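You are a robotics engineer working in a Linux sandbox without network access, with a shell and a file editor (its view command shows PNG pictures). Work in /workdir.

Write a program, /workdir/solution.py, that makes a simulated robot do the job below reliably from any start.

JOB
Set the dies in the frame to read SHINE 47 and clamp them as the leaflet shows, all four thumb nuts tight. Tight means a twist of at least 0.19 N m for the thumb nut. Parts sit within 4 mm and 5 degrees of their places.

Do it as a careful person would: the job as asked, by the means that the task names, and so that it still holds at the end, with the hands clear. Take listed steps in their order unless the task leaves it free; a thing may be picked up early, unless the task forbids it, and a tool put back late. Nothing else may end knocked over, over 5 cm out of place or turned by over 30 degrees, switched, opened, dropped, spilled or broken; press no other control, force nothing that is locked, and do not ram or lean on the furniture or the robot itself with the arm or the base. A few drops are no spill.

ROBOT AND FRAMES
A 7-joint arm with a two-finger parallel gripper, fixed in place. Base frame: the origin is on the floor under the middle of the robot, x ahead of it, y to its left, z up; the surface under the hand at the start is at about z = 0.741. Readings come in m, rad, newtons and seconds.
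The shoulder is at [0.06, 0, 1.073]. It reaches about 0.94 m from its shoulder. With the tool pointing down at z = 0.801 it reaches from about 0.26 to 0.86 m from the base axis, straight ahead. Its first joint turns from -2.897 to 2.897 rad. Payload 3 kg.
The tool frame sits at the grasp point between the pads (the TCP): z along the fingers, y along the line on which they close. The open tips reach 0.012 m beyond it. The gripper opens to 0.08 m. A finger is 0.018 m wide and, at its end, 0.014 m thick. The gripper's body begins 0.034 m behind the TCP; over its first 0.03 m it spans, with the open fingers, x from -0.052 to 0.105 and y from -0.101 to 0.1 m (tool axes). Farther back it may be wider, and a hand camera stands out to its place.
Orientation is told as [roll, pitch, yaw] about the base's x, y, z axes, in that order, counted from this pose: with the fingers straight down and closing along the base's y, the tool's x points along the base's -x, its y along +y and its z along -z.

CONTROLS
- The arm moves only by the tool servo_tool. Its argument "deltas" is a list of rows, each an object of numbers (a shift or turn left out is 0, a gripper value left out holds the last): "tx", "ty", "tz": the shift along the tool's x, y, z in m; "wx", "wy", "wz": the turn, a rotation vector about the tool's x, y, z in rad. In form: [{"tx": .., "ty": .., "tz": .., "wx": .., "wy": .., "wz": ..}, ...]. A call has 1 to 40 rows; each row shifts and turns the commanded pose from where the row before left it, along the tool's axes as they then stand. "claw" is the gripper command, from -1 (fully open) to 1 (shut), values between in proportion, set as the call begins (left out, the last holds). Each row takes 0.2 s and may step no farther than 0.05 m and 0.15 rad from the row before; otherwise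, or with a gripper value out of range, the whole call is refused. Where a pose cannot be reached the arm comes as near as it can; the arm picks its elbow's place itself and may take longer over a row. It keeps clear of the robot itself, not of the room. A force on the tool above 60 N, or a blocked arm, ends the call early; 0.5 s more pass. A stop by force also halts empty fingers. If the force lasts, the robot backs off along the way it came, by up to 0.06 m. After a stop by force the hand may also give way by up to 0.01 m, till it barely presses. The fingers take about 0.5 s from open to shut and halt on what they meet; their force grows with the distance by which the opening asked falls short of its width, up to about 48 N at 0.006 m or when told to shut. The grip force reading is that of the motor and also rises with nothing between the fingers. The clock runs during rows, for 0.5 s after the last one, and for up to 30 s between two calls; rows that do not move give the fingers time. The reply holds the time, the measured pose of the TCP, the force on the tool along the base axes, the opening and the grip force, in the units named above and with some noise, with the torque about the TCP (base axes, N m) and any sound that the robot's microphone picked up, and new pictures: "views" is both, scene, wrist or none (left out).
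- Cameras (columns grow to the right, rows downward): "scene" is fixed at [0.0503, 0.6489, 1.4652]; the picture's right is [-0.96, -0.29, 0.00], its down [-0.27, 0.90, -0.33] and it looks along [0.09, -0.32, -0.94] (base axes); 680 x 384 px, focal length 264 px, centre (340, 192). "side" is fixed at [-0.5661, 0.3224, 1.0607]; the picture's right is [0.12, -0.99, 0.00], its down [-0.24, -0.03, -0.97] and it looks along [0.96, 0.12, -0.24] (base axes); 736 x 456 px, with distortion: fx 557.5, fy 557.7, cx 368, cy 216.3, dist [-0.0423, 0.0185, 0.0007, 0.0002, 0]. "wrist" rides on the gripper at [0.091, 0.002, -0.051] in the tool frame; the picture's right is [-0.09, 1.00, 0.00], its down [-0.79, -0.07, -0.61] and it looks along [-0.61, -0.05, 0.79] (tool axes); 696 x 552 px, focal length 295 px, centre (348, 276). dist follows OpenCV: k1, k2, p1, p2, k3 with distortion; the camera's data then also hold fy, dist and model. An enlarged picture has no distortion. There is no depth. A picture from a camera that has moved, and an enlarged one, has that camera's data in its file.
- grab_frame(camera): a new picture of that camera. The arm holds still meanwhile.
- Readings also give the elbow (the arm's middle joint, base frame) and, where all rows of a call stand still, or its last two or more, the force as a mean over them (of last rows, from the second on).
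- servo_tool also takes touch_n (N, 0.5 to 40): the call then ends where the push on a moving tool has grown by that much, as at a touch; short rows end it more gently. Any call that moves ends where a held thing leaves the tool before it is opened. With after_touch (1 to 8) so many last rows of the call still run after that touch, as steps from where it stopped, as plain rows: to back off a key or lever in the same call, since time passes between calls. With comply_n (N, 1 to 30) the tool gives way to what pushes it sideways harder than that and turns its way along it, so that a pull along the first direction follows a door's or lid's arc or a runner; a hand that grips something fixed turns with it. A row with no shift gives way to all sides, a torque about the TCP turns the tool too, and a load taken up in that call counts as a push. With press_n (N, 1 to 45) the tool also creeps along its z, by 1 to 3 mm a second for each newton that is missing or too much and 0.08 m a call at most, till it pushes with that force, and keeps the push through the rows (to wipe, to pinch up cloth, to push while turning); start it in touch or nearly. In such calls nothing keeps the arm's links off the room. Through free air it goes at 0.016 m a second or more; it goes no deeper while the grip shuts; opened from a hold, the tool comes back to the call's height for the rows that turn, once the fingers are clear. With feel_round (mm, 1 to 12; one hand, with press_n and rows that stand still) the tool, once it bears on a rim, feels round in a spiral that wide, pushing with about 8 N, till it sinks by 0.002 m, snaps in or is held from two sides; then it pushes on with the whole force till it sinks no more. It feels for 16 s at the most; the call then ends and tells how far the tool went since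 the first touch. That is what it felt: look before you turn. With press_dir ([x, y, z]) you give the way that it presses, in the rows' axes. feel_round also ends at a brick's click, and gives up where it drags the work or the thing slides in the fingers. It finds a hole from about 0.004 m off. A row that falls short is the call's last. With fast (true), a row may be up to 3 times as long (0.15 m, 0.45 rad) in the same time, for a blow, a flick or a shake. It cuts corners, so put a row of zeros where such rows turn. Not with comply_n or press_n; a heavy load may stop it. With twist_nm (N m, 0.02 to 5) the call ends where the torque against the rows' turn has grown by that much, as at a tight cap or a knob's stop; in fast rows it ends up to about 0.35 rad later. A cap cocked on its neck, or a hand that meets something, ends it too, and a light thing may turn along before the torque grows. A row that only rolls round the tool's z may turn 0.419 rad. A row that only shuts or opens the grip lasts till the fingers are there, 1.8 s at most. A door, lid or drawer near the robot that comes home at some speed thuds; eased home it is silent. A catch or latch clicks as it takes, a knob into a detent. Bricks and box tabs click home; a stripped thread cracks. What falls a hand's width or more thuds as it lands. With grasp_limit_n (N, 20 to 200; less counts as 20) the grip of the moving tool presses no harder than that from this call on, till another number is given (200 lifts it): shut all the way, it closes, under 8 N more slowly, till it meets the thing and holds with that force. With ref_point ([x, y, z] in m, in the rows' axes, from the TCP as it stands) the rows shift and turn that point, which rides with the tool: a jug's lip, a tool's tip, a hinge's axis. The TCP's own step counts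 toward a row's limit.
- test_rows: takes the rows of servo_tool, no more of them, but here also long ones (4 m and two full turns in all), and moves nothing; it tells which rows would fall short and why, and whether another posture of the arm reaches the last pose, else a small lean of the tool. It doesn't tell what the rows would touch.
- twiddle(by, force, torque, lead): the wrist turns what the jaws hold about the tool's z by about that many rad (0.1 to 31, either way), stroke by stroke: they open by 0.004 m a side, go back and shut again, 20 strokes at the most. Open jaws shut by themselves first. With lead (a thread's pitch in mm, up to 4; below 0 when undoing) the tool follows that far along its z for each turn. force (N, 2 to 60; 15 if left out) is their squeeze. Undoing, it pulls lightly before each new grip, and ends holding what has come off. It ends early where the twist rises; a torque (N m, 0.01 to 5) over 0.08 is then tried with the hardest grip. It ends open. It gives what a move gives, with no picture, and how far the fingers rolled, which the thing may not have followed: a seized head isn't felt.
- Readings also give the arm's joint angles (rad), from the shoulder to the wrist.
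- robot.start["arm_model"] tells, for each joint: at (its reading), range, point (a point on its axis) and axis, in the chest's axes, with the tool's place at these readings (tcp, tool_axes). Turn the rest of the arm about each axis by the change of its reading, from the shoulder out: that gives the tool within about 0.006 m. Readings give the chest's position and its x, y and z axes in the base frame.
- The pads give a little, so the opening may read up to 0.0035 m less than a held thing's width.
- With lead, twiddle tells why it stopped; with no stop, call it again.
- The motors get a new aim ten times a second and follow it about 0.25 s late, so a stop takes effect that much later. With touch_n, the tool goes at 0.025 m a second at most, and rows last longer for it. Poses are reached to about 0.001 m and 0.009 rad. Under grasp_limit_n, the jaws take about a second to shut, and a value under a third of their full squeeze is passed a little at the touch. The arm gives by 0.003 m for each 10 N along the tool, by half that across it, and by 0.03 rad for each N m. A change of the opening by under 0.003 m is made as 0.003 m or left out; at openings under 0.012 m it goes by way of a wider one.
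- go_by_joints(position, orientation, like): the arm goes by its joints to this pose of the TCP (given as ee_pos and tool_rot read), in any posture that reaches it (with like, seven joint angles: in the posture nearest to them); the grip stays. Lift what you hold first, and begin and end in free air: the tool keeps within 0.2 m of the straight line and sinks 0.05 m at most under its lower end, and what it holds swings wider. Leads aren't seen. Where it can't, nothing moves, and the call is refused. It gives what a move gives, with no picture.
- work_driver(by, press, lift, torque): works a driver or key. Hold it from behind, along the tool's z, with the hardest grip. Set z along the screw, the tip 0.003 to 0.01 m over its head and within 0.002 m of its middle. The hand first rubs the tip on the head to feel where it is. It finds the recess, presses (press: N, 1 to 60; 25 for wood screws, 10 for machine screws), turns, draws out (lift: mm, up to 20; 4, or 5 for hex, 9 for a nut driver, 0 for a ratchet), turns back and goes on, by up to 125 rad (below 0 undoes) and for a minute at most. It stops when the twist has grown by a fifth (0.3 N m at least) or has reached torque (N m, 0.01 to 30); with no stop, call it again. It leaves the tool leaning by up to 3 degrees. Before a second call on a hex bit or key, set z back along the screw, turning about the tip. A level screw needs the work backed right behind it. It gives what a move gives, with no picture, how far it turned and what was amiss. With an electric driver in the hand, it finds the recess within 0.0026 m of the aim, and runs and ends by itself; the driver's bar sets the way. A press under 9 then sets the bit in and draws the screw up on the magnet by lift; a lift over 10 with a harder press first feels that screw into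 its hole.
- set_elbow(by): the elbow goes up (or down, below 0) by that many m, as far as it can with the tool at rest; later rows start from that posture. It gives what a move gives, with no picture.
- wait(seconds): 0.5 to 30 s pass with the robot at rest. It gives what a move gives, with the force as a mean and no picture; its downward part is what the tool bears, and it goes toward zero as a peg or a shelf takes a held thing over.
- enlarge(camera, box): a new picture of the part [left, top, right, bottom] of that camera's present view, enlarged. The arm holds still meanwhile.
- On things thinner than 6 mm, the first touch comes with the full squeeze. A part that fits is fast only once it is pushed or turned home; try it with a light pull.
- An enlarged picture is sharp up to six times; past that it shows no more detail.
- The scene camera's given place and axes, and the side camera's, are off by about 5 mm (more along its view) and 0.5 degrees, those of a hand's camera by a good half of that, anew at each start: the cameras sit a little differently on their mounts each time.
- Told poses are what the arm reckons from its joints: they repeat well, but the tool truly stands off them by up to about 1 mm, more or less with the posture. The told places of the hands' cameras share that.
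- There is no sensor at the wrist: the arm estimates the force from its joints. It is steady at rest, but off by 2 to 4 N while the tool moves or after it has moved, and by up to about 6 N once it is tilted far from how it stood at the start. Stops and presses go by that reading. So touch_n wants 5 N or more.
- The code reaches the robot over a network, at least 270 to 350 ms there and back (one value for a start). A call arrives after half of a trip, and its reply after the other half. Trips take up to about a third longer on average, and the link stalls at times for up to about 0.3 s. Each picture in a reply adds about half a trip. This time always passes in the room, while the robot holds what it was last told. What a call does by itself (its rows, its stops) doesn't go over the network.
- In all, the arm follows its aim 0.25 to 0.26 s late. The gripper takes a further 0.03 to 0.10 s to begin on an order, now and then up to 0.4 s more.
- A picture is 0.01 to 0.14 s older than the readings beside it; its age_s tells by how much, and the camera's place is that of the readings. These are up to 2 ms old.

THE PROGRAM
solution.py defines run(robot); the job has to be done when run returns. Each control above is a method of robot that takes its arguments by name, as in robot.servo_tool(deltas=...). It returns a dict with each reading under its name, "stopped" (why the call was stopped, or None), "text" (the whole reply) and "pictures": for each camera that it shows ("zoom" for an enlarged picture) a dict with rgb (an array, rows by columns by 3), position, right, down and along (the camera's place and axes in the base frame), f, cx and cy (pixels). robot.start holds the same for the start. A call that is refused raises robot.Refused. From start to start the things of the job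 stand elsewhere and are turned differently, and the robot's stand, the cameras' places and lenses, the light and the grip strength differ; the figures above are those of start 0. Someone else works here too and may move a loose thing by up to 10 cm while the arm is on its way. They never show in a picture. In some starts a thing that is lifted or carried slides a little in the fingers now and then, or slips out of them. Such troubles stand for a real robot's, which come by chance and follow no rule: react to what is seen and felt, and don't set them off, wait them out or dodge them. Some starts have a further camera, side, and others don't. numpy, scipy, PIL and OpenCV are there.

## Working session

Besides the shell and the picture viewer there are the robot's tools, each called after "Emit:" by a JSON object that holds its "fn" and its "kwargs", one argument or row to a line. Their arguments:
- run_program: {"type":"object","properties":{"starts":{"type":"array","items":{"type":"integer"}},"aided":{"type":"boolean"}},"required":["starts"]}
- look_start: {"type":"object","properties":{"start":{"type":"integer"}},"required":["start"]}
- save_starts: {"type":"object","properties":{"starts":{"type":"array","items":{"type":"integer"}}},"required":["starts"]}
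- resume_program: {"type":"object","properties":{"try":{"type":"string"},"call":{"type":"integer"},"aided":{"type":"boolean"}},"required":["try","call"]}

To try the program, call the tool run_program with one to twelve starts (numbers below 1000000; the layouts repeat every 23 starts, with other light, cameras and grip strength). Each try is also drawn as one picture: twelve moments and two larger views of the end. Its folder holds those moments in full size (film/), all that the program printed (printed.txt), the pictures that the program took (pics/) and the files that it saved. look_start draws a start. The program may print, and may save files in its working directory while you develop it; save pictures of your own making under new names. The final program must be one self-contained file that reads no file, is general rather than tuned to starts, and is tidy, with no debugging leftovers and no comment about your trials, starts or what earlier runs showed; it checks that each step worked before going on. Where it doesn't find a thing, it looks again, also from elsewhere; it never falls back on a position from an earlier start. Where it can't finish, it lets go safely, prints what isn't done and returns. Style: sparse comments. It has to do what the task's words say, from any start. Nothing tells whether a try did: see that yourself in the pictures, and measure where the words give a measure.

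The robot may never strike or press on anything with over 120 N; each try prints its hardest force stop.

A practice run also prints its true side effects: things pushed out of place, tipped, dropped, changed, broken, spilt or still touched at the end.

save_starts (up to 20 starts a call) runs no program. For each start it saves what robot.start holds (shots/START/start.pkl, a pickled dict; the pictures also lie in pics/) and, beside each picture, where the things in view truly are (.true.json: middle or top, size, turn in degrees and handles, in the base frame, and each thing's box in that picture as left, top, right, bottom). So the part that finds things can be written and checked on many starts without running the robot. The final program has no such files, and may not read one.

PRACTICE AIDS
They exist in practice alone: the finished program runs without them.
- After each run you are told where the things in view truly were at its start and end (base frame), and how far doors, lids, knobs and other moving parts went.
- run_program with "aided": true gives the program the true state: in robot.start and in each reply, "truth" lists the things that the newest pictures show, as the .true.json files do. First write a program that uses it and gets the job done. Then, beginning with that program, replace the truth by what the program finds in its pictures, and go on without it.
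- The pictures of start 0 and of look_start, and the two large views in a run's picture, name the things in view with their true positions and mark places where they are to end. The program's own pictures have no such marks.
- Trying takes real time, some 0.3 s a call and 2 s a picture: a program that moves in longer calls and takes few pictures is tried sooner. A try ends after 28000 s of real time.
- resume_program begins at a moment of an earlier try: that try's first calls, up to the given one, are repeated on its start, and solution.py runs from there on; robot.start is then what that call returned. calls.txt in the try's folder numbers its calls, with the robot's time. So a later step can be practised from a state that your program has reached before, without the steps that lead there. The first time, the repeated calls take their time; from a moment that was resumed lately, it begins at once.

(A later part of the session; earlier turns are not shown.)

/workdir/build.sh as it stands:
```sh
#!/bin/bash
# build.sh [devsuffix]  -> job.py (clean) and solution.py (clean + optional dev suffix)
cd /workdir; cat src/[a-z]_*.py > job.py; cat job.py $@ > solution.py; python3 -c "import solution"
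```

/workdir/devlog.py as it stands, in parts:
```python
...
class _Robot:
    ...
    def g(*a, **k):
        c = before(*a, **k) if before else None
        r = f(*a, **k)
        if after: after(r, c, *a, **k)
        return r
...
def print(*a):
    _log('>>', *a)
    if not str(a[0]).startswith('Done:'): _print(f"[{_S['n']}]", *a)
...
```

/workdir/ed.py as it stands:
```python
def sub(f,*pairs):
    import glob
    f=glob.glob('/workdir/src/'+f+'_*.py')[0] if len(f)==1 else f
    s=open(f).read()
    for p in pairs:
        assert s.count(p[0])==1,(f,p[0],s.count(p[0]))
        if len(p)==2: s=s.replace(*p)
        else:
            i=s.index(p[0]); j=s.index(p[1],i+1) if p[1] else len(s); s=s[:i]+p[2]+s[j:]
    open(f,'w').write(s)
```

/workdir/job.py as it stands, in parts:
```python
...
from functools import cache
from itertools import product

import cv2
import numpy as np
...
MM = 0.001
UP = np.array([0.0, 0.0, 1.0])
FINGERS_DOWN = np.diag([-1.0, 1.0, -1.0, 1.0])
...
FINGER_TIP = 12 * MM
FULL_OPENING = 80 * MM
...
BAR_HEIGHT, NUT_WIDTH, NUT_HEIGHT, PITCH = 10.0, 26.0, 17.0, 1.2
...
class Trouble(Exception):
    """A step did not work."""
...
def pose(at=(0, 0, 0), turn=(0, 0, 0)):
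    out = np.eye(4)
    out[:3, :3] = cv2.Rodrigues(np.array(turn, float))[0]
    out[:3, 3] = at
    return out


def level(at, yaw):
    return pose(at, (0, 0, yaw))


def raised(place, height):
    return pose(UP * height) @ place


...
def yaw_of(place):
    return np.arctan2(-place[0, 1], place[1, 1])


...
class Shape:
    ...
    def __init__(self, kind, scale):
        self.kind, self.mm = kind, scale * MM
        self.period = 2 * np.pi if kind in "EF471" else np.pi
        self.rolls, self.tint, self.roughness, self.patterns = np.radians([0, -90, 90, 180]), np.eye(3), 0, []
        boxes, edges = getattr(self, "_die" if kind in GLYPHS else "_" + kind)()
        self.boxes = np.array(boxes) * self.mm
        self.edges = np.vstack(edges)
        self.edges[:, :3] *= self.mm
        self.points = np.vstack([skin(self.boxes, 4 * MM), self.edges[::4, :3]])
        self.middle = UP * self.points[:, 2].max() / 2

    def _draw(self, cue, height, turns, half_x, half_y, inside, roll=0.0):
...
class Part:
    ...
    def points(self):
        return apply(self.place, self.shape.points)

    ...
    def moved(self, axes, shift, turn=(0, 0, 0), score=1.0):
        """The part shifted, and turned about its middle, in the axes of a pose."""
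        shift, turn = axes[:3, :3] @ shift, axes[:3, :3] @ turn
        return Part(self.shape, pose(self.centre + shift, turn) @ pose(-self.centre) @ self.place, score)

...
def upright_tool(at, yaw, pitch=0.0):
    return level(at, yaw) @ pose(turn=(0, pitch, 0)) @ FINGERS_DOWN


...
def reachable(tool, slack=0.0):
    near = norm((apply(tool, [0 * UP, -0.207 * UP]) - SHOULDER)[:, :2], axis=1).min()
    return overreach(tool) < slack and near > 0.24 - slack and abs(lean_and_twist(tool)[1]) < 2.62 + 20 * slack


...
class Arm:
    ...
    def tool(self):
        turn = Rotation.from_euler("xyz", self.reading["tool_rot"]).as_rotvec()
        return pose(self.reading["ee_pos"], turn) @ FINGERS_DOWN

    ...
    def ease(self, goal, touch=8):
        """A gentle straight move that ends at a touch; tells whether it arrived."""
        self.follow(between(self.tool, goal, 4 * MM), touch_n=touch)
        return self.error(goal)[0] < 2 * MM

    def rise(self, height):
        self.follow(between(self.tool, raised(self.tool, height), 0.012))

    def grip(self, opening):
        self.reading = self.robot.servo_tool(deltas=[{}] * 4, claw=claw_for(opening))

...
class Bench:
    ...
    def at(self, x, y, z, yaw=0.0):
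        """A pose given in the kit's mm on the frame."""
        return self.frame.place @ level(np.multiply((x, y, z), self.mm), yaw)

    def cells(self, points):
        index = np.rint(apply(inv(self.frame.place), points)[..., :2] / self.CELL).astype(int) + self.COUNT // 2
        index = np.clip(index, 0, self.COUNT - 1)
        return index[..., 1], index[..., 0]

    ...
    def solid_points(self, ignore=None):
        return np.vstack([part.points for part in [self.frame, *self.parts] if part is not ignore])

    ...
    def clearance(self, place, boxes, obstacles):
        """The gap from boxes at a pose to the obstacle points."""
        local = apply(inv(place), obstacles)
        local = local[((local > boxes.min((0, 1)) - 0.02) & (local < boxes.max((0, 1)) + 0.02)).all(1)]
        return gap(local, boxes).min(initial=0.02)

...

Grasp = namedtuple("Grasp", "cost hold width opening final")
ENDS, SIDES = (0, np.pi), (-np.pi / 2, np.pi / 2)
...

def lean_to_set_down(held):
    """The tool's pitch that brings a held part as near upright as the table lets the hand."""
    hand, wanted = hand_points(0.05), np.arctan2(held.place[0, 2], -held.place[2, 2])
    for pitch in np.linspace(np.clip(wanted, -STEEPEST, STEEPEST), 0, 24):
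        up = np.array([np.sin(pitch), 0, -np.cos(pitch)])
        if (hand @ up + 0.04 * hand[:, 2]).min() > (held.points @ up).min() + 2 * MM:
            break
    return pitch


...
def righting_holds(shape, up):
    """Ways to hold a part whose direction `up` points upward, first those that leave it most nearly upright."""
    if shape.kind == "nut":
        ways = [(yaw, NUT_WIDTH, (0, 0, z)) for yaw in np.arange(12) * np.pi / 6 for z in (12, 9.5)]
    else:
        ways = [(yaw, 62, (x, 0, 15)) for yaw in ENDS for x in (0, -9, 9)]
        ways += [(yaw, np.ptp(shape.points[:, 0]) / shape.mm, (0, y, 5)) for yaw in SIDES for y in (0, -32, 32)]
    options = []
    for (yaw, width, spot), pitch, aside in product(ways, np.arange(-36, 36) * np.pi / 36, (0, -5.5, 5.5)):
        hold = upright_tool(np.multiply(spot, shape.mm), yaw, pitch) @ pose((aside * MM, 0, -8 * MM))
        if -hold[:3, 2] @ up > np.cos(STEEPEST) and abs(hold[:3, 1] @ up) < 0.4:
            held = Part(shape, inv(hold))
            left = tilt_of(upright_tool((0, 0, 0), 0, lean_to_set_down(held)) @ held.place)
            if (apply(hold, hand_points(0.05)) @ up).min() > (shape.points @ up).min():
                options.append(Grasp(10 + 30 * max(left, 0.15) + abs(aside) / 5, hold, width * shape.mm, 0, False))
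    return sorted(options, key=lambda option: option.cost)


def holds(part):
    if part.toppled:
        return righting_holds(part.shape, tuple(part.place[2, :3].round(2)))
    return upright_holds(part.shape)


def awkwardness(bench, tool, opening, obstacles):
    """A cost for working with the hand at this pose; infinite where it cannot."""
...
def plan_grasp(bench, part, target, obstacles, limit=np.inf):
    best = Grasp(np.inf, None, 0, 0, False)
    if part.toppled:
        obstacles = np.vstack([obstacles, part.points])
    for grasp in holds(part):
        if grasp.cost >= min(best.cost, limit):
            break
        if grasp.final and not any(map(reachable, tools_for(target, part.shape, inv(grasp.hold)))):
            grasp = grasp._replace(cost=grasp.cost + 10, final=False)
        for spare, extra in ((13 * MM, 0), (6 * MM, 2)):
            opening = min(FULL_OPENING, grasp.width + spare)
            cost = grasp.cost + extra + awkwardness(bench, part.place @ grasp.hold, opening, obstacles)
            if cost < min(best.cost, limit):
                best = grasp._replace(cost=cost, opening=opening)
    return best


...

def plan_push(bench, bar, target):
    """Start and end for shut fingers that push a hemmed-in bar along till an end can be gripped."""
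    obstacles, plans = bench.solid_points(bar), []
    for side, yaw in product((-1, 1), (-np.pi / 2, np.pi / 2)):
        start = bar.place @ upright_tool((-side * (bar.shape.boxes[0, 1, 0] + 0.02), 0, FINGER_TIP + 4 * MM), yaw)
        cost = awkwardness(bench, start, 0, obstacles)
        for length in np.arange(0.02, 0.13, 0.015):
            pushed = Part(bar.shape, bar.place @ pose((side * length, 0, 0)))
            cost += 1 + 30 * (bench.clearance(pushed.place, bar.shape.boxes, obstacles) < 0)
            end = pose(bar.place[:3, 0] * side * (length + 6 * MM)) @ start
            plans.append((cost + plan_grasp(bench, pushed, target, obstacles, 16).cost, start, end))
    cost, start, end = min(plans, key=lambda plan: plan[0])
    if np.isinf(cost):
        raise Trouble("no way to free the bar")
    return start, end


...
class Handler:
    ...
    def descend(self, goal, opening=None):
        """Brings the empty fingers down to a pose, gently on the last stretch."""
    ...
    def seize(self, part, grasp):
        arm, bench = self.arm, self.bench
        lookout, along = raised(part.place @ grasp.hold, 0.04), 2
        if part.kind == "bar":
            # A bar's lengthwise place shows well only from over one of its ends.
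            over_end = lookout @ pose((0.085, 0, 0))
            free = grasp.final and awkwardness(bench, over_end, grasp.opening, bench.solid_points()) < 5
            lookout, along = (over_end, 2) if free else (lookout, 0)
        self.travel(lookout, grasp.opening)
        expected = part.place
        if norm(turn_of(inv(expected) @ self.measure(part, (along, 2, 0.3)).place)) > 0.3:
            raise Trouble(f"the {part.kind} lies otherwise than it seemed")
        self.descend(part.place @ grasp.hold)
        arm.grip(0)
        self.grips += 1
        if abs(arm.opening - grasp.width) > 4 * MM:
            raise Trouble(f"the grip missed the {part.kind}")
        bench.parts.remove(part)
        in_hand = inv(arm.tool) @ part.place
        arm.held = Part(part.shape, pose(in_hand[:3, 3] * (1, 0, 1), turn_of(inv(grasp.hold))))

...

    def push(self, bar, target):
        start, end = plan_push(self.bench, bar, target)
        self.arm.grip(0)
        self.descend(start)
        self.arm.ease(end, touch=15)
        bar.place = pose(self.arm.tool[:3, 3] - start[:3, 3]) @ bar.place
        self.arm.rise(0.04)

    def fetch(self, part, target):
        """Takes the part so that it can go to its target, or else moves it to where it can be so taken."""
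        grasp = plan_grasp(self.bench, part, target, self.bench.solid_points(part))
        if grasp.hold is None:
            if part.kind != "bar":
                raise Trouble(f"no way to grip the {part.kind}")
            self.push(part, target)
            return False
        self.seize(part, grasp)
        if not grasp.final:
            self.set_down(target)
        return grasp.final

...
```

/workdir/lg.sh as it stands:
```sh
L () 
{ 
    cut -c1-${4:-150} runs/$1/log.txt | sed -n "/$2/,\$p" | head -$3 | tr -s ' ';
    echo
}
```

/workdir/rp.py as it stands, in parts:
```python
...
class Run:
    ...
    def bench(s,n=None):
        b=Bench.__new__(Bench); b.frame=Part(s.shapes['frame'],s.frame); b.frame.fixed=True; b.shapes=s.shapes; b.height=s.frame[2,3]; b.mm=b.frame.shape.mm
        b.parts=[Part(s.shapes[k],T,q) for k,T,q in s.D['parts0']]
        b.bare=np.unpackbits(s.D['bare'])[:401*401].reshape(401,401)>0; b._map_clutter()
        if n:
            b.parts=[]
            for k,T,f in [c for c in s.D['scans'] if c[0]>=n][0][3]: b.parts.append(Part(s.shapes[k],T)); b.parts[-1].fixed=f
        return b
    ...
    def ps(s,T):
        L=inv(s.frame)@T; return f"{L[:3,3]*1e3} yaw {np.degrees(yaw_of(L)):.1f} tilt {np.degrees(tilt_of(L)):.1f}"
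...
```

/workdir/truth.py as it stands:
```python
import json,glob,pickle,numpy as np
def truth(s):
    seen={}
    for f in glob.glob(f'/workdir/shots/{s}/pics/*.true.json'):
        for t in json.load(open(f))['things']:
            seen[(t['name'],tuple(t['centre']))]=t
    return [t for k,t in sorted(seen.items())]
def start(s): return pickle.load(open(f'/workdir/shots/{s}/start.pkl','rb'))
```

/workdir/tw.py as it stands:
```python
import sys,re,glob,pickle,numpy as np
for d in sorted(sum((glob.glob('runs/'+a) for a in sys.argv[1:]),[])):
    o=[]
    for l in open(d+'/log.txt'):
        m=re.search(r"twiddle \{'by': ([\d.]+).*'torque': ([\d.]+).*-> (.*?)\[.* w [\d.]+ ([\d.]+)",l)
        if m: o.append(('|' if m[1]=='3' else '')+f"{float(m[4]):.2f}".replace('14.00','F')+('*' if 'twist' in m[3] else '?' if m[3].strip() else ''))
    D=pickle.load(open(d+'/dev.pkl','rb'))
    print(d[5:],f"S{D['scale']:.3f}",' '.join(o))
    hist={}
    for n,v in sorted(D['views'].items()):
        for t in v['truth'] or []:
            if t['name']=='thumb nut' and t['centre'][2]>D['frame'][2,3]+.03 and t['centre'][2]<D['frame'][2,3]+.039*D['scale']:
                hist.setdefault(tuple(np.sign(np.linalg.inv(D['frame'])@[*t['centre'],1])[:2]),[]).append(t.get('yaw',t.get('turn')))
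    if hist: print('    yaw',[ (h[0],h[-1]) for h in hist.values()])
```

```bash
cd /workdir && cat > /tmp/e.py <<'E'
from ed import sub
sub('e',
('Grasp = namedtuple(','def lean_to_set_down','''# hold is the tool's pose on the held part; skew is how the fingers stand to it before they square it up.
Grasp = namedtuple("Grasp", "cost hold width opening final skew", defaults=(None, 0, 0, False, np.eye(4)))
ENDS, SIDES = (0, np.pi), (-np.pi / 2, np.pi / 2)
STEEPEST = 1.1


@cache
def upright_holds(shape):
    """Ways to hold a part, the preferred first. Only a final one can put it into the frame."""
    if shape.kind == "nut":
        ways = [(0, yaw, NUT_WIDTH, (0, 0, 7), 0) for yaw in np.arange(24) * np.pi / 12]
    elif shape.kind == "bar":
        ways = [(10 + abs(x) / 50 if x else 0, yaw, 20, (x, 0, 3.5), 0) for yaw in ENDS for x in range(-150, 151, 50)]
    else:
        ways = [(0, yaw, 62, (0, 0, 11), 0) for yaw in ENDS]
        ways += [(7.5 + abs(y) / 4 + z / 2 + 15 * abs(skew), yaw, shape.width, (0, y, z), skew)
                 for yaw, y, z, skew in product(SIDES, (0, -11, 11, -22, 22), (5, 9), (0, -0.4, 0.4))]
    options = []
    for (cost, yaw, width, tips, skew), pitch in product(ways, np.arange(-7, 8) * 0.13):
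        final = cost == 0 and abs(pitch) < (0.1 if shape.kind in ("nut", "bar") else 0.2)
        tips = np.multiply(tips, shape.mm) + 9 * MM * abs(np.sin(pitch)) * UP
        hold, width = upright_tool(tips, yaw, pitch) @ pose((0, 0, -FINGER_TIP)), width * shape.mm
        options.append(Grasp(max(cost, 0 if final else 10) + 22 * abs(pitch), hold, width, width + 0.028 * abs(skew),
                             final, level(tips, skew) @ pose(-tips)))
    return sorted(options, key=lambda option: option.cost)


'''),
('(yaw, np.ptp(shape.points[:, 0]) / shape.mm, (0, y, 5))','(yaw, shape.width, (0, y, 5))'),
('''        ways = [(yaw, NUT_WIDTH, (0, 0, z))''','''        ways = [(yaw, NUT_WIDTH, (0, 0, z))'''),
('''                options.append(Grasp(10 + 30 * max(left, 0.15) + abs(aside) / 5, hold, width * shape.mm, 0, False))''',
'''                options.append(Grasp(10 + 30 * max(left, 0.15) + abs(aside) / 5, hold, *[width * shape.mm] * 2))'''),
('best = Grasp(np.inf, None, 0, 0, False)','best = Grasp(np.inf)'),
('''            opening = min(FULL_OPENING, grasp.width + spare)
            cost = grasp.cost + extra + awkwardness(bench, part.place @ grasp.hold, opening, obstacles)''',
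'''            opening = min(FULL_OPENING, grasp.opening + spare)
            cost = grasp.cost + extra + awkwardness(bench, part.place @ grasp.skew @ grasp.hold, opening, obstacles)'''),
('def plan_push(',None,'''def plan_push(bench, part, target):
    """Start and end for shut fingers that push a hemmed-in part along till it can be gripped."""
    obstacles, plans = bench.solid_points(part), [(np.inf, None, None)]
    for angle in yaw_of(part.place) + np.radians(range(0, 360, {"bar": 180, "nut": 30}.get(part.kind, 90))):
        way = level((0, 0, 0), angle)[:3, 0]
        behind = part.centre + way * (((part.points - part.centre) @ way).min() - 0.02)
        behind[2] = part.points[:, 2].min() + FINGER_TIP + 4 * MM
        starts = [upright_tool(behind, angle + yaw) for yaw in SIDES + ENDS]
        cost, start = min(((awkwardness(bench, tool, 0, obstacles), tool) for tool in starts), key=itemgetter(0))
        for length in np.arange(0.02, 0.13, 0.015):
            pushed, end = part.moved(np.eye(4), way * length), pose(way * (length + 8 * MM)) @ start
            if np.isinf(cost) or not reachable(end) or bench.inland[bench.cells(pushed.centre)] < 0.02:
                break
            cost += 1 + 30 * (bench.clearance(pushed.place, part.shape.boxes, obstacles) < 0)
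            plans.append((cost + plan_grasp(bench, pushed, target, obstacles, holds(part)[0].cost + 16).cost, start, end))
    cost, start, end = min(plans, key=itemgetter(0))
    if np.isinf(cost):
        raise Trouble(f"no way to grip or free the {part.kind}")
    return start, end


'''))
sub('a',('from itertools import product\n','from itertools import product\nfrom operator import itemgetter\n'),
('''        self.middle = UP * self.points[:, 2].max() / 2
''','''        self.middle, self.width = UP * self.points[:, 2].max() / 2, np.ptp(self.points[:, 0]) / self.mm
'''))
sub('g',('raised(part.place @ grasp.hold, 0.04), 2','raised(part.place @ grasp.skew @ grasp.hold, 0.04), 2'),
('self.descend(part.place @ grasp.hold)','self.descend(part.place @ grasp.skew @ grasp.hold)'),
('in_hand = inv(arm.tool) @ part.place\n','in_hand = inv(arm.tool) @ part.place @ grasp.skew\n'),
('    def push(self, bar, target):','    def fetch','''    def push(self, part, target):
        start, end = plan_push(self.bench, part, target)
        self.arm.grip(0)
        self.descend(start)
        self.arm.ease(end, touch=15)
        part.place = pose(self.arm.tool[:3, 3] - start[:3, 3]) @ part.place
        self.arm.rise(0.04)

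'''),
('''            if part.kind != "bar":
                raise Trouble(f"no way to grip the {part.kind}")
''',''))
E
PYTHONPATH=/workdir python3 /tmp/e.py; ./build.sh devlog.py; timeout 500 python3 t14.py 4; timeout 70 python3 - <<'E'
from rp import *
r=Run('024_start5'); b=r.bench(86)
p=[q for q in b.parts if q.kind=='I'][0]; t=time.time(); g=plan_grasp(b,p,b.at(0,0,8),b.solid_points(p)); print(g.cost,g.opening,yaw_of(g.skew),g.hold[:3,3]*1e3,time.time()-t)
r=Run('024_start9'); b=r.bench()
for p in b.parts:
    if p.kind=='bar': t=time.time(); s,e=plan_push(b,p,b.at(0,43,28)); print(r.ps(s@FINGERS_DOWN),r.ps(e@FINGERS_DOWN),time.time()-t)
E
```

```text
1 E:27(r0.881) [S r0.90 c20]
5 [nu r0.65 c11]
6 E:55(r0.852)
7 [N r0.89 c20] [N r0.89 c20]
9 ba:inf(r0.536) S:24(r0.862)
10 I:24(r0.869)
12 [E r0.90 c20]
19 H:50(r0.824) nu:46(r0.840) [nu r0.89 c20] nu:30(r0.828)
22 E:24(r0.882)
6 657
23.33661859511792 0.047697663744326615 -0.0 [-0.  15.8 23.7] 0.06992316246032715
[-259.1 -164.3   16.5] yaw -174.1 tilt 0.0 [-231.2 -161.4   16.5] yaw -174.1 tilt 0.0 0.35274553298950195
[-163.2  -86.5   16. ] yaw -176.5 tilt 0.0 [-120.2  -83.9   16. ] yaw -176.5 tilt 0.0 7.355024814605713
```

Emit:
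{"fn": "run_program", "kwargs": {
  "starts": [5,7,8,11,12,13,14,15],
  "aided": true
}}

```text
start 5: the program ran to its end; ended at 2053 s after 435 calls; force stops 0; side effects: none; picture: runs/025_start5/film.png
truly, at the start (base frame, m): letter s die middle [0.031, 0.781, 0.749], turned -139.0 degrees; letter h die middle [0.524, 0.515, 0.749], turned -2.0 degrees; letter i die middle [0.601, 0.666, 0.749], turned -7.0 degrees; letter n die middle [0.015, 0.574, 0.749], turned 132.0 degrees; letter e die middle [0.048, 0.353, 0.749], turned 141.0 degrees; die spacer middle [-0.035, 0.389, 0.749], turned 5.0 degrees; figure four die middle [0.481, 0.658, 0.749], turned -141.0 degrees; figure seven die middle [0.546, 0.374, 0.749], turned 91.0 degrees; clamp bar middle [0.291, 0.367, 0.743], turned 7.0 degrees; clamp bar middle [0.295, 0.42, 0.743], turned 5.0 degrees; thumb nut middle [0.168, 0.632, 0.747], turned 129.0 degrees; thumb nut middle [0.226, 0.664, 0.747], turned -77.0 degrees; thumb nut middle [0.321, 0.623, 0.747], turned 173.0 degrees; thumb nut middle [0.227, 0.617, 0.747], turned 0.0 degrees
truly, at the end (base frame, m): letter s die middle [0.15, 0.526, 0.757], turned -175.0 degrees; letter h die middle [0.185, 0.529, 0.757], turned 5.0 degrees; letter i die middle [0.22, 0.531, 0.757], turned 5.0 degrees; letter n die middle [0.254, 0.534, 0.757], turned -175.0 degrees; letter e die middle [0.289, 0.538, 0.757], turned 4.0 degrees; die spacer middle [0.318, 0.54, 0.757], turned 5.0 degrees; figure four die middle [0.347, 0.542, 0.757], turned 5.0 degrees; figure seven die middle [0.381, 0.545, 0.757], turned 5.0 degrees; clamp bar middle [0.262, 0.579, 0.76], turned 5.0 degrees; clamp bar middle [0.268, 0.492, 0.76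], turned 5.0 degrees; thumb nut middle [0.41, 0.591, 0.774], turned -60.0 degrees; thumb nut middle [0.122, 0.48, 0.774], turned 150.0 degrees; thumb nut middle [0.115, 0.567, 0.774], turned 10.0 degrees; thumb nut middle [0.417, 0.504, 0.774], turned 171.0 degrees; leaflet middle [0.35, 0.826, 0.871], turned 7.0 degrees; figure one die middle [0.591, 0.517, 0.749], turned 0.0 degrees

start 7: the program ran to its end; ended at 1576 s after 415 calls; force stops 0; side effects: none; picture: runs/025_start7/film.png
truly, at the start (base frame, m): letter s die middle [0.586, 0.495, 0.744], turned 169.0 degrees; letter h die middle [0.018, 0.657, 0.744], turned -48.0 degrees; letter i die middle [-0.057, 0.564, 0.744], turned 140.0 degrees; letter n die middle [0.67, 0.534, 0.744], turned -8.0 degrees; letter e die middle [0.541, 0.258, 0.744], turned 7.0 degrees; die spacer middle [0.575, 0.596, 0.744], turned 159.0 degrees; figure four die middle [0.138, 0.608, 0.744], turned -158.0 degrees; figure seven die middle [0.251, 0.601, 0.744], turned 86.0 degrees; clamp bar middle [0.262, 0.254, 0.739], turned -8.0 degrees; clamp bar middle [0.303, 0.336, 0.739], turned -11.0 degrees; thumb nut middle [0.444, 0.544, 0.742], turned -168.0 degrees; thumb nut middle [0.526, 0.548, 0.742], turned -13.0 degrees; thumb nut middle [0.337, 0.542, 0.742], turned -56.0 degrees; thumb nut middle [0.587, 0.362, 0.742], turned -41.0 degrees; letter f die middle [-0.014, 0.4, 0.744], turned -48.0 degrees
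truly, at the end (base frame, m): letter s die middle [0.202, 0.457, 0.752], turned 174.0 degrees; letter h die middle [0.235, 0.454, 0.752], turned -6.0 degrees; letter i die middle [0.269, 0.45, 0.752], turned 174.0 degrees; letter n die middle [0.302, 0.446, 0.752], turned -6.0 degrees; letter e die middle [0.336, 0.442, 0.752], turned -6.0 degrees; die spacer middle [0.364, 0.44, 0.752], turned 174.0 degrees; figure four die middle [0.392, 0.437, 0.752], turned -6.0 degrees; figure seven die middle [0.426, 0.434, 0.752], turned -6.0 degrees; clamp bar middle [0.309, 0.403, 0.755], turned -6.0 degrees; clamp bar middle [0.318, 0.487, 0.755], turned -6.0 degrees; thumb nut middle [0.453, 0.388, 0.768], turned -91.0 degrees; thumb nut middle [0.462, 0.473, 0.768], turned 61.0 degrees; thumb nut middle [0.166, 0.418, 0.768], turned 44.0 degrees; thumb nut middle [0.175, 0.503, 0.768], turned 100.0 degrees; leaflet middle [0.32, 0.783, 0.869], turned -7.0 degrees; letter f die middle [-0.014, 0.4, 0.744], turned -48.0 degrees

start 8: the program ran to its end; ended at 1411 s after 401 calls; force stops 0; side effects: none; picture: runs/025_start8/film.png
truly, at the start (base frame, m): letter s die middle [0.22, 0.744, 0.753], turned 18.0 degrees; letter h die middle [-0.012, 0.624, 0.753], turned 21.0 degrees; letter i die middle [-0.036, 0.824, 0.753], turned 9.0 degrees; letter n die middle [0.346, 0.377, 0.753], turned -55.0 degrees; letter e die middle [0.588, 0.441, 0.753], turned 17.0 degrees; die spacer middle [0.121, 0.807, 0.753], turned -38.0 degrees; figure four die middle [0.414, 0.486, 0.753], turned 24.0 degrees; figure seven die middle [0.417, 0.316, 0.753], turned -15.0 degrees; clamp bar middle [0.156, 0.395, 0.748], turned 137.0 degrees;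 clamp bar middle [0.16, 0.484, 0.748], turned -41.0 degrees; thumb nut middle [0.302, 0.682, 0.751], turned -119.0 degrees; thumb nut middle [0.258, 0.629, 0.751], turned -60.0 degrees; thumb nut middle [0.537, 0.579, 0.751], turned 34.0 degrees; thumb nut middle [0.364, 0.536, 0.751], turned 154.0 degrees; figure one die middle [0.466, 0.235, 0.753], turned -91.0 degrees
truly, at the end (base frame, m): letter s die middle [0.14, 0.631, 0.761], turned -39.0 degrees; letter h die middle [0.165, 0.611, 0.761], turned -39.0 degrees; letter i die middle [0.189, 0.591, 0.761], turned -39.0 degrees; letter n die middle [0.214, 0.571, 0.761], turned -39.0 degrees; letter e die middle [0.238, 0.551, 0.761], turned -39.0 degrees; die spacer middle [0.258, 0.534, 0.761], turned -40.0 degrees; figure four die middle [0.279, 0.517, 0.761], turned -39.0 degrees; figure seven die middle [0.303, 0.497, 0.761], turned -39.0 degrees; clamp bar middle [0.247, 0.596, 0.763], turned 141.0 degrees; clamp bar middle [0.195, 0.533, 0.763], turned -39.0 degrees; thumb nut middle [0.3, 0.448, 0.776], turned 153.0 degrees; thumb nut middle [0.092, 0.619, 0.776], turned -92.0 degrees; thumb nut middle [0.351, 0.509, 0.776], turned -57.0 degrees; thumb nut middle [0.143, 0.681, 0.776], turned 125.0 degrees; leaflet middle [0.399, 0.829, 0.869], turned -38.0 degrees
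[90] I: the I is not where it was expected; trying again

start 11: the program ran to its end; ended at 1440 s after 413 calls; force stops 0; side effects: none; picture: runs/025_start11/film.png
truly, at the start (base frame, m): letter s die middle [0.543, 0.357, 0.758], turned 109.0 degrees; letter h die middle [0.112, 0.659, 0.758], turned -44.0 degrees; letter i die middle [0.022, 0.602, 0.758], turned -3.0 degrees; letter n die middle [0.159, 0.736, 0.758], turned 37.0 degrees; letter e die middle [0.344, 0.219, 0.758], turned -57.0 degrees; die spacer middle [0.391, 0.151, 0.758], turned -42.0 degrees; figure four die middle [0.607, 0.137, 0.758], turned 94.0 degrees; figure seven die middle [0.245, 0.741, 0.758], turned 69.0 degrees; clamp bar middle [0.196, 0.357, 0.752], turned -49.0 degrees; clamp bar middle [0.214, 0.411, 0.752], turned -48.0 degrees; thumb nut middle [0.448, 0.602, 0.756], turned 60.0 degrees; thumb nut middle [0.501, 0.511, 0.756], turned 92.0 degrees; thumb nut middle [0.282, 0.625, 0.756], turned 117.0 degrees; thumb nut middle [0.427, 0.494, 0.756], turned 67.0 degrees; figure one die middle [0.495, 0.074, 0.758], turned -65.0 degrees
truly, at the end (base frame, m): letter s die middle [0.231, 0.547, 0.766], turned 130.0 degrees; letter h die middle [0.253, 0.52, 0.766], turned -50.0 degrees; letter i die middle [0.276, 0.493, 0.766], turned -50.0 degrees; letter n die middle [0.298, 0.466, 0.766], turned -50.0 degrees; letter e die middle [0.32, 0.439, 0.766], turned -50.0 degrees; die spacer middle [0.339, 0.417, 0.766], turned -50.0 degrees; figure four die middle [0.357, 0.395, 0.766], turned -50.0 degrees; figure seven die middle [0.38, 0.368, 0.766], turned -50.0 degrees; clamp bar middle [0.271, 0.428, 0.769], turned -50.0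 degrees; clamp bar middle [0.339, 0.486, 0.769], turned -50.0 degrees; thumb nut middle [0.367, 0.315, 0.783], turned 107.0 degrees; thumb nut middle [0.177, 0.543, 0.783], turned 168.0 degrees; thumb nut middle [0.434, 0.371, 0.783], turned 166.0 degrees; thumb nut middle [0.244, 0.599, 0.783], turned 119.0 degrees; leaflet middle [0.531, 0.734, 0.873], turned -46.0 degrees; letter f die middle [0.062, 0.707, 0.758], turned -41.0 degrees
[262] nut: the nut slipped out; trying again
[298] nut: the fingers met something on their way down; trying again
[307] nut: the fingers met something on their way down; trying again
[343] nut: the nut slipped out; trying again

start 12: the program ran to its end; ended at 565 s after 294 calls; force stops 0; side effects: none; picture: runs/025_start12/film.png
truly, at the start (base frame, m): letter s die middle [0.575, 0.414, 0.748], turned 8.0 degrees; letter h die middle [0.057, 0.485, 0.748], turned 98.0 degrees; letter i die middle [0.098, 0.355, 0.748], turned -70.0 degrees; letter n die middle [0.654, 0.415, 0.748], turned 100.0 degrees; letter e die middle [0.69, 0.576, 0.748], turned 67.0 degrees; die spacer middle [0.621, 0.34, 0.748], turned 86.0 degrees; figure four die middle [0.1, 0.635, 0.748], turned 62.0 degrees; figure seven die middle [-0.095, 0.63, 0.748], turned -26.0 degrees; clamp bar middle [0.393, 0.315, 0.742], turned 5.0 degrees; clamp bar middle [0.37, 0.397, 0.742], turned 14.0 degrees; thumb nut middle [0.208, 0.678, 0.746], turned 23.0 degrees; thumb nut middle [0.454, 0.637, 0.746], turned -7.0 degrees; thumb nut middle [0.131, 0.471, 0.746], turned 65.0 degrees; thumb nut middle [0.544, 0.633, 0.746], turned 170.0 degrees; figure one die middle [0.754, 0.482, 0.748], turned -7.0 degrees
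truly, at the end (base frame, m): letter s die middle [0.238, 0.501, 0.756], turned -176.0 degrees; letter h die middle [0.273, 0.503, 0.756], turned -176.0 degrees; letter i die middle [0.308, 0.505, 0.756], turned 4.0 degrees; letter n die middle [0.343, 0.508, 0.756], turned -176.0 degrees; letter e die middle [0.378, 0.51, 0.756], turned 4.0 degrees; die spacer middle [0.407, 0.511, 0.756], turned -176.0 degrees; figure four die middle [0.436, 0.514, 0.756], turned 4.0 degrees; figure seven die middle [0.471, 0.516, 0.756], turned 4.0 degrees; clamp bar middle [0.393, 0.315, 0.742], turned 5.0 degrees; clamp bar middle [0.351, 0.553, 0.759], turned -176.0 degrees; thumb nut middle [0.208, 0.678, 0.746], turned 23.0 degrees; thumb nut middle [0.454, 0.637, 0.746], turned -7.0 degrees; thumb nut middle [0.131, 0.471, 0.746], turned 65.0 degrees; thumb nut middle [0.544, 0.633, 0.746], turned 170.0 degrees; leaflet middle [0.364, 0.838, 0.875], turned 2.0 degrees; figure one die middle [0.754, 0.482, 0.748], turned -7.0 degrees
[264] bar: the hand fell short of its pose; trying again
[267] bar: the hand fell short of its pose; trying again
[270] bar: the hand fell short of its pose; trying again
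[273] bar: the hand fell short of its pose; trying again
[276] bar: the hand fell short of its pose; trying again
[279] bar: the hand fell short of its pose; trying again
[282] bar: the hand fell short of its pose; trying again
[285] bar: the hand fell short of its pose; trying again
[288] bar: the hand fell short of its pose; trying again
[291] bar: the hand fell short of its pose; trying again
[291] Stopped: no success with the bar. Not done: laying the front bar, fitting the back left nut, fitting the back right nut, fitting the front right nut, fitting the front left nut, tightening the nuts

start 13: the program ran to its end; ended at 1113 s after 421 calls; force stops 0; side effects: none; picture: runs/025_start13/film.png
truly, at the start (base frame, m): letter s die middle [0.583, 0.49, 0.75], turned 98.0 degrees; letter h die middle [0.153, 0.648, 0.75], turned 54.0 degrees; letter i die middle [0.693, 0.477, 0.75], turned 82.0 degrees; letter n die middle [0.564, 0.323, 0.75], turned -132.0 degrees; letter e die middle [0.445, 0.627, 0.75], turned -57.0 degrees; die spacer middle [0.049, 0.354, 0.75], turned -26.0 degrees; figure four die middle [0.091, 0.556, 0.75], turned -128.0 degrees; figure seven die middle [0.001, 0.615, 0.75], turned 169.0 degrees; clamp bar middle [0.259, 0.327, 0.744], turned 177.0 degrees; clamp bar middle [0.336, 0.397, 0.744], turned -2.0 degrees; thumb nut middle [0.376, 0.58, 0.748], turned 159.0 degrees; thumb nut middle [0.549, 0.599, 0.748], turned 178.0 degrees; thumb nut middle [0.558, 0.536, 0.748], turned 159.0 degrees; thumb nut middle [0.581, 0.395, 0.748], turned 30.0 degrees; letter f die middle [-0.005, 0.392, 0.75], turned -11.0 degrees
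truly, at the end (base frame, m): letter s die middle [0.224, 0.493, 0.758], turned 177.0 degrees; letter h die middle [0.26, 0.491, 0.758], turned 177.0 degrees; letter i die middle [0.297, 0.489, 0.758], turned 177.0 degrees; letter n die middle [0.333, 0.487, 0.758], turned -3.0 degrees; letter e die middle [0.369, 0.485, 0.758], turned -3.0 degrees; die spacer middle [0.401, 0.482, 0.758], turned -3.0 degrees; figure four die middle [0.43, 0.481, 0.758], turned -3.0 degrees; figure seven die middle [0.467, 0.479, 0.758], turned -3.0 degrees; clamp bar middle [0.348, 0.532, 0.761], turned 176.0 degrees; clamp bar middle [0.336, 0.397, 0.744], turned -2.0 degrees; thumb nut middle [0.376, 0.58, 0.748], turned 159.0 degrees; thumb nut middle [0.549, 0.599, 0.748], turned 178.0 degrees; thumb nut middle [0.558, 0.536, 0.748], turned 159.0 degrees; thumb nut middle [0.581, 0.395, 0.748], turned 30.0 degrees; leaflet middle [0.396, 0.815, 0.861], turned -5.0 degrees
[374] bar: the grip missed the bar; trying again
[418] Stopped: no success with the bar. Not done: laying the back bar, laying the front bar, fitting the back left nut, fitting the back right nut, fitting the front right nut, fitting the front left nut, tightening the nuts

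start 14: the program ran to its end; ended at 1345 s after 383 calls; force stops 0; side effects: none; picture: runs/025_start14/film.png
truly, at the start (base frame, m): letter s die middle [0.594, 0.048, 0.751], turned 34.0 degrees; letter h die middle [0.821, 0.119, 0.751], turned 31.0 degrees; letter i die middle [0.856, 0.329, 0.751], turned 144.0 degrees; letter n die middle [0.347, 0.704, 0.751], turned 164.0 degrees; letter e die middle [0.664, 0.164, 0.751], turned -147.0 degrees; die spacer middle [0.277, 0.422, 0.751], turned 49.0 degrees; figure four die middle [0.407, 0.582, 0.751], turned -62.0 degrees; figure seven die middle [0.437, 0.679, 0.751], turned -110.0 degrees; clamp bar middle [0.456, 0.241, 0.745], turned -47.0 degrees; clamp bar middle [0.503, 0.267, 0.745], turned -50.0 degrees; thumb nut middle [0.689, 0.243, 0.749], turned 147.0 degrees; thumb nut middle [0.727, 0.299, 0.749], turned -114.0 degrees; thumb nut middle [0.754, 0.205, 0.749], turned 59.0 degrees; thumb nut middle [0.619, 0.464, 0.749], turned -12.0 degrees; figure one die middle [0.755, 0.06, 0.751], turned -65.0 degrees
truly, at the end (base frame, m): letter s die middle [0.448, 0.458, 0.759], turned 134.0 degrees; letter h die middle [0.472, 0.434, 0.759], turned 134.0 degrees; letter i die middle [0.496, 0.408, 0.759], turned 134.0 degrees; letter n die middle [0.521, 0.383, 0.759], turned 134.0 degrees; letter e die middle [0.545, 0.358, 0.759], turned -46.0 degrees; die spacer middle [0.565, 0.337, 0.759], turned 134.0 degrees; figure four die middle [0.586, 0.316, 0.759], turned -46.0 degrees; figure seven die middle [0.61, 0.291, 0.759], turned -46.0 degrees; clamp bar middle [0.56, 0.406, 0.762], turned -46.0 degrees; clamp bar middle [0.497, 0.344, 0.762], turned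 -46.0 degrees; thumb nut middle [0.394, 0.451, 0.776], turned 171.0 degrees; thumb nut middle [0.457, 0.512, 0.776], turned -53.0 degrees; thumb nut middle [0.6, 0.237, 0.776], turned 115.0 degrees; thumb nut middle [0.664, 0.298, 0.776], turned 17.0 degrees; leaflet middle [0.689, 0.667, 0.866], turned -42.0 degrees

start 15: the program ran to its end; ended at 1293 s after 393 calls; force stops 0; side effects: none; picture: runs/025_start15/film.png
truly, at the start (base frame, m): letter s die middle [0.778, -0.03, 0.745], turned 92.0 degrees; letter h die middle [0.617, 0.296, 0.745], turned 140.0 degrees; letter i die middle [0.408, 0.34, 0.745], turned 131.0 degrees; letter n die middle [0.766, 0.156, 0.745], turned 94.0 degrees; letter e die middle [0.891, 0.004, 0.745], turned -68.0 degrees; die spacer middle [0.678, -0.13, 0.745], turned 100.0 degrees; figure four die middle [0.405, 0.438, 0.745], turned 128.0 degrees; figure seven die middle [0.252, 0.278, 0.745], turned 6.0 degrees; clamp bar middle [0.445, 0.039, 0.74], turned 135.0 degrees; clamp bar middle [0.52, 0.09, 0.74], turned -40.0 degrees; thumb nut middle [0.353, 0.297, 0.743], turned 27.0 degrees; thumb nut middle [0.555, 0.391, 0.743], turned 128.0 degrees; thumb nut middle [0.811, 0.09, 0.743], turned 28.0 degrees; thumb nut middle [0.734, 0.199, 0.743], turned -37.0 degrees; letter f die middle [0.227, 0.354, 0.745], turned -76.0 degrees; aerosol can middle [0.475, 0.723, 0.838], turned -84.0 degrees
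truly, at the end (base frame, m): letter s die middle [0.493, 0.252, 0.752], turned 135.0 degrees; letter h die middle [0.515, 0.229, 0.752], turned -45.0 degrees; letter i die middle [0.537, 0.207, 0.752], turned 135.0 degrees; letter n die middle [0.559, 0.184, 0.752], turned 135.0 degrees; letter e die middle [0.581, 0.161, 0.752], turned -45.0 degrees; die spacer middle [0.6, 0.143, 0.752], turned 135.0 degrees; figure four die middle [0.618, 0.124, 0.752], turned -46.0 degrees; figure seven die middle [0.64, 0.102, 0.752], turned -45.0 degrees; clamp bar middle [0.539, 0.149, 0.755], turned 135.0 degrees; clamp bar middle [0.595, 0.204, 0.755], turned -46.0 degrees; thumb nut middle [0.689, 0.109, 0.767], turned -166.0 degrees; thumb nut middle [0.501, 0.3, 0.767], turned 27.0 degrees; thumb nut middle [0.444, 0.244, 0.767], turned -74.0 degrees; thumb nut middle [0.633, 0.053, 0.767], turned -171.0 degrees; leaflet middle [0.818, 0.373, 0.868], turned -46.0 degrees; letter f die middle [0.227, 0.354, 0.745], turned -76.0 degrees
```

```bash
cd /workdir && . ./lg.sh; L 025_start12 'Done: laying the back' 7 170; L 025_start13 'Done: checking' 32 170; L 025_start11 '^.262' 34 150; python3 tw.py '025*' | grep -v yaw
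```

```text
[229 417s] >> Done: laying the back bar
[249 471s] scan + 1[183.2 -15.6 2.1]t30q0.76 - 
[253 483s] scan + - nut[-518.4 367.4 0. ]t0q0.76
[264 514s] >> bar: the hand fell short of its pose; trying again
[267 519s] >> bar: the hand fell short of its pose; trying again
[270 524s] >> bar: the hand fell short of its pose; trying again
[273 528s] >> bar: the hand fell short of its pose; trying again

[190 335s] >> Done: checking the row
[193 344s] measure bar [ -77.1 -162.8 0.1] yaw -179.9 tilt 0.0 d [0.1 0.2 0.5] q 1.00
[193 344s] grasp bar cost 0.2 final True r 0.383 [ 0. 0. 15.7] yaw -0.0 tilt 0.0
[195 355s] measure bar [ -77. -162.9 0.3] yaw -179.9 tilt 0.0 d [-0.1 0.1 0.2] q 0.98
[199 363s] seized bar w 21.0/21.4
[201 366s] hold bar moved 0.0 | 0.98>0.96 [ 0. -0. 0.2][-0. -0.3 0. ]
[205 371s] hold bar moved 0.0 | 0.90>0.90 [-0. -0.1 0.1][-0. -0.5 0. ]
[208 376s] measure bar [ 2.5 45.7 36.1] yaw 179.9 tilt 1.8 d [-2.6 0.8 18.4] q 0.79 | 0.58>0.79 [-2.2 1.1 18.4][-0. 1.8 -0.5] TAKEN
[208 376s] measure bar [ 2.5 45.7 36.1] yaw 179.9 tilt 1.8 d [-2.6 0.8 18.4] q 0.79 | 0.53>0.79 [-2.2 1.1 18.4][-0. 1.8 -0.5] TAKEN
[210 386s] scan + bar[10.6 44.8 17.9]t0q0.94 - bar[ 2.5 45.7 36.1]t2q1.00
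[211 386s] measure bar [10.3 44.5 17.9] yaw 179.9 tilt 0.0 d [0.3 0.3 0.1] q 0.58 | 0.58>0.59 [1.7 0. 0.1][-0.3 1. -0. ]
[211 386s] measure bar [ 5.4 44.3 26.3] yaw 179.8 tilt 0.5 d [5.2 0.5 8.5] q 0.83 | 0.58>0.83 [4.9 0.2 8.4][ 0.5 -0.2 -0.1] TAKEN
[211 386s] grasp bar cost 13.1 final False r 0.605 [160.6 0. 15.7] yaw -0.0 tilt 0.0
[213 396s] measure bar [ 5.5 44.1 23.7] yaw 179.6 tilt 0.0 d [-0. 0.2 -2.6] q 0.80 | 0.80>0.49 [-5.3 -1.1 5.7][ 0.6 -0.3 0.4]
[217 403s] seized bar w 21.0/21.4
[218 408s] servo_tool {'touch_n': 8} -> stopped in row 2: the force on the tool changed by as much a [0.1936, 0.5401, 0.7774] [0.5, 0.1, 1.3] w 0.021 
[218 408s] ease False [ 0.1 -0.2 -23. ] [0.5, 0.1, 1.3]
[220 412s] set down [ 5.5 44.6 23.3] yaw 179.6 tilt 0.1
[222 420s] scan + - bar[ 5.5 44.6 23.3]t0q1.00
[224 427s] scan + bar[-13. 57.9 -0.7]t0q0.89 - 
[226 435s] scan + bar[ 6.8 44.9 24. ]t2q0.84 - bar[-13. 57.9 -0.7]t0q0.89
[227 435s] measure bar [ 3.5 45. 23.3] yaw 179.7 tilt 0.4 d [ 3.3 -0.1 -0.8] q 0.81 | 0.55>0.81 [ 4. -0.1 5.4][ 0.3 -0.2 -0.1] TAKEN
[227 435s] grasp bar cost 13.1 final False r 0.605 [160.6 0. 15.7] yaw -0.0 tilt 0.0
[229 446s] measure bar [ 3.5 46.8 21.6] yaw -179.6 tilt 0.0 d [-0. -1.9 -1.7] q 0.80 | 0.80>0.88 [-4.2 1.9 11.7][-0.3 2.8 -0.7]
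[232 452s] seized bar w 21.0/21.4
[233 458s] servo_tool {'touch_n': 8} -> stopped in row 3: the force on the tool changed by as much a [0.1912, 0.5403, 0.7756] [-0.8, 0.9, 3.1] w 0.021 
[233 458s] ease False [ -0.1 -0.1 -21.2] [-0.8, 0.9, 3.1]
[235 462s] set down [ 3.4 46.1 21.1] yaw -179.8 tilt 0.3
[237 470s] scan + - bar[ 3.4 46.1 21.1]t0q1.00
[239 478s] scan + bar[-13.3 57.9 -1. ]t0q0.89 - 
[241 485s] scan + bar[16.8 45. 22.5]t6q0.82 - bar[-13.3 57.9 -1. ]t0q0.89
[243 492s] scan + - bar[16.8 45. 22.5]t6q0.82

[262 620s] servo_tool {} -> stopped in row 4: the held thing left the tool; the commande [0.4871, 0.4795, 0.8153] [2.3, 0.5, -1.4] w 0.0 
[262 620s] >> nut: the nut slipped out; trying again
[266 627s] scan + nut[ 21.1 209.6 0. ]t0q0.82 - nut[ 98.9 153.4 48. ]t0q1.00
[268 634s] scan + nut[ 14.6 207.7 0.8]t22q0.80 - nut[ 21.1 209.6 0. ]t0q0.82
[269 634s] measure nut [-143.8 89.4 -0. ] yaw 50.8 tilt 0.0 d [ 0.3 0.3 -0.1] q 1.00
[269 634s] grasp nut cost 0.1 final True r 0.664 [ 0. 0. 19.2] yaw 75.0 tilt 0.0
[271 642s] measure nut [-144. 89.6 -0.1] yaw 50.8 tilt 0.0 d [ 0.1 0.3 -0.1] q 0.83
[274 648s] seized nut w 25.1/26.6
[276 652s] hold nut moved 0.0 | 1.00>1.00 [ 0. -0. -0.1][-2. 0.5 -0. ]
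[281 711s] twiddle {'by': 14, 'force': 15, 'torque': 0.2, 'lead': 1.2} -> [0.4347, 0.3715, 0.8] [0.8, -0.8, -2.5] w 0.0408 13.998 
[283 716s] ease True [0.4 0.4 1.1] [0.7, -0.5, -1.0]
[284 768s] twiddle {'by': 14, 'force': 15, 'torque': 0.2, 'lead': 1.2} -> [0.4345, 0.3715, 0.7953] [1.1, -0.6, -0.2] w 0.0394 13.998 
[287 813s] twiddle {'by': 14, 'force': 15, 'torque': 0.2, 'lead': 1.2} -> the twist at the wrist rose to the torque asked for [0.4347, 0.3716, 0.7947]
[290 818s] measure nut [148.1 44.6 26.3] yaw 59.7 tilt 0.0 d [ 0.1 0.1 -0.8] q 0.98 | 0.98>0.98 [ 0.2 0.6 -0.5][0.8 0.4 0.1]
[290 818s] >> Done: fitting the back right nut
[293 824s] measure nut [-20.1 202.3 0. ] yaw 49.5 tilt 0.0 d [ 0.4 0.4 -0.3] q 1.00
[293 824s] grasp nut cost 31.6 final True r 0.717 [ 0. 0. 19.2] yaw 105.0 tilt 0.0
[295 834s] measure nut [-20. 202.4 -0.1] yaw 49.6 tilt 0.0 d [ 0.1 0. -0.1] q 0.81
[298 840s] servo_tool {'touch_n': 8} -> stopped in row 6: the force on the tool changed by as much a [0.4479, 0.6023, 0.7712] [0.7, 0.3, -2.2] w 0.04 
[298 840s] ease False [-0. 0.7 -4.5] [0.7, 0.3, -2.2]
[298 840s] >> nut: the fingers met something on their way down; trying again
[303 850s] measure nut [-19.9 202.4 -0. ] yaw 49.6 tilt 0.0 d [ 0.1 -0.1 0. ] q 1.00
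[303 850s] grasp nut cost 31.6 final True r 0.717 [ 0. 0. 19.2] yaw 105.0 tilt 0.0
[305 859s] measure nut [-20.5 202.4 -0.1] yaw 49.6 tilt 0.0 d [-0.4 0.5 -0.1] q 0.95
[307 864s] servo_tool {'touch_n': 8} -> stopped in row 6: the force on the tool changed by as much a [0.4484, 0.6039, 0.7707] [0.4, -0.8, -1.3] w 0.04
[307 864s] ease False [-1. -0.3 -4. ] [0.4, -0.8, -1.3]
[307 864s] >> nut: the fingers met something on their way down; trying again
[312 873s] measure nut [-19.9 202.5 -0. ] yaw 49.9 tilt 0.0 d [ 0.4 -0.4 0.1] q 1.00
[312 873s] grasp nut cost 29.7 final True r 0.717 [ 0. 0. 19.2] yaw 90.0 tilt 0.0
[314 882s] measure nut [-20.3 202.4 -0.1] yaw 49.9 tilt 0.0 d [-0.3 0.2 -0. ] q 0.95 | 0.95>0.90 [-0. 1.4 -1.2][ 1. -0.1 0. ]
[317 888s] seized nut w 25.7/26.6
[319 892s] hold nut moved 0.0 | 1.00>1.00 [ 0.1 0. -0.1][-1.1 -0. -0. ]
[325 953s] twiddle {'by': 14, 'force': 15, 'torque': 0.2, 'lead': 1.2} -> [0.3669, 0.3152, 0.7985] [0.3, -0.4, 0.2] w 0.0405 13.998 
[328 1010s] twiddle {'by': 14, 'force': 15, 'torque': 0.2, 'lead': 1.2} -> [0.3664, 0.3152, 0.7965] [0.4, -0.8, -0.6] w 0.0405 13.998 

025_start11 S1.023 F F 8.26* F F 8.90* F F 8.43* F F 8.39* |0.19* |0.04* |0.04* |0.30*
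025_start12 S1.028 
025_start13 S1.071 
025_start14 S1.024 F F 8.39* F F 8.39* F F 8.90* F F 8.59* |0.21* |0.40* |0.04* |0.68*
025_start15 S0.926 F F 5.55* F F 5.27* F F 5.45* F F 5.62* |0.21* |0.28* |0.19* |0.04*
025_start5 S1.020 7.17 8.59 7.00 7.70 F F 12.46* F F 12.62* 6.88 7.00 7.00 7.00 7.64 5.29* |3.00 |0.02* |0.04* |0.04* |3.00 |3.00 |0.04*
025_start7 S0.993 F F F 0.31* F F F 0.54* F F F 0.31* F F F 1.71* |0.31* |0.02* |2.13* |3.00 |0.04*
025_start8 S0.928 F F 11.10* F F 11.29* F F 11.57* F F 12.57* |1.12* |0.38* |0.16* |2.98 |1.12*
```

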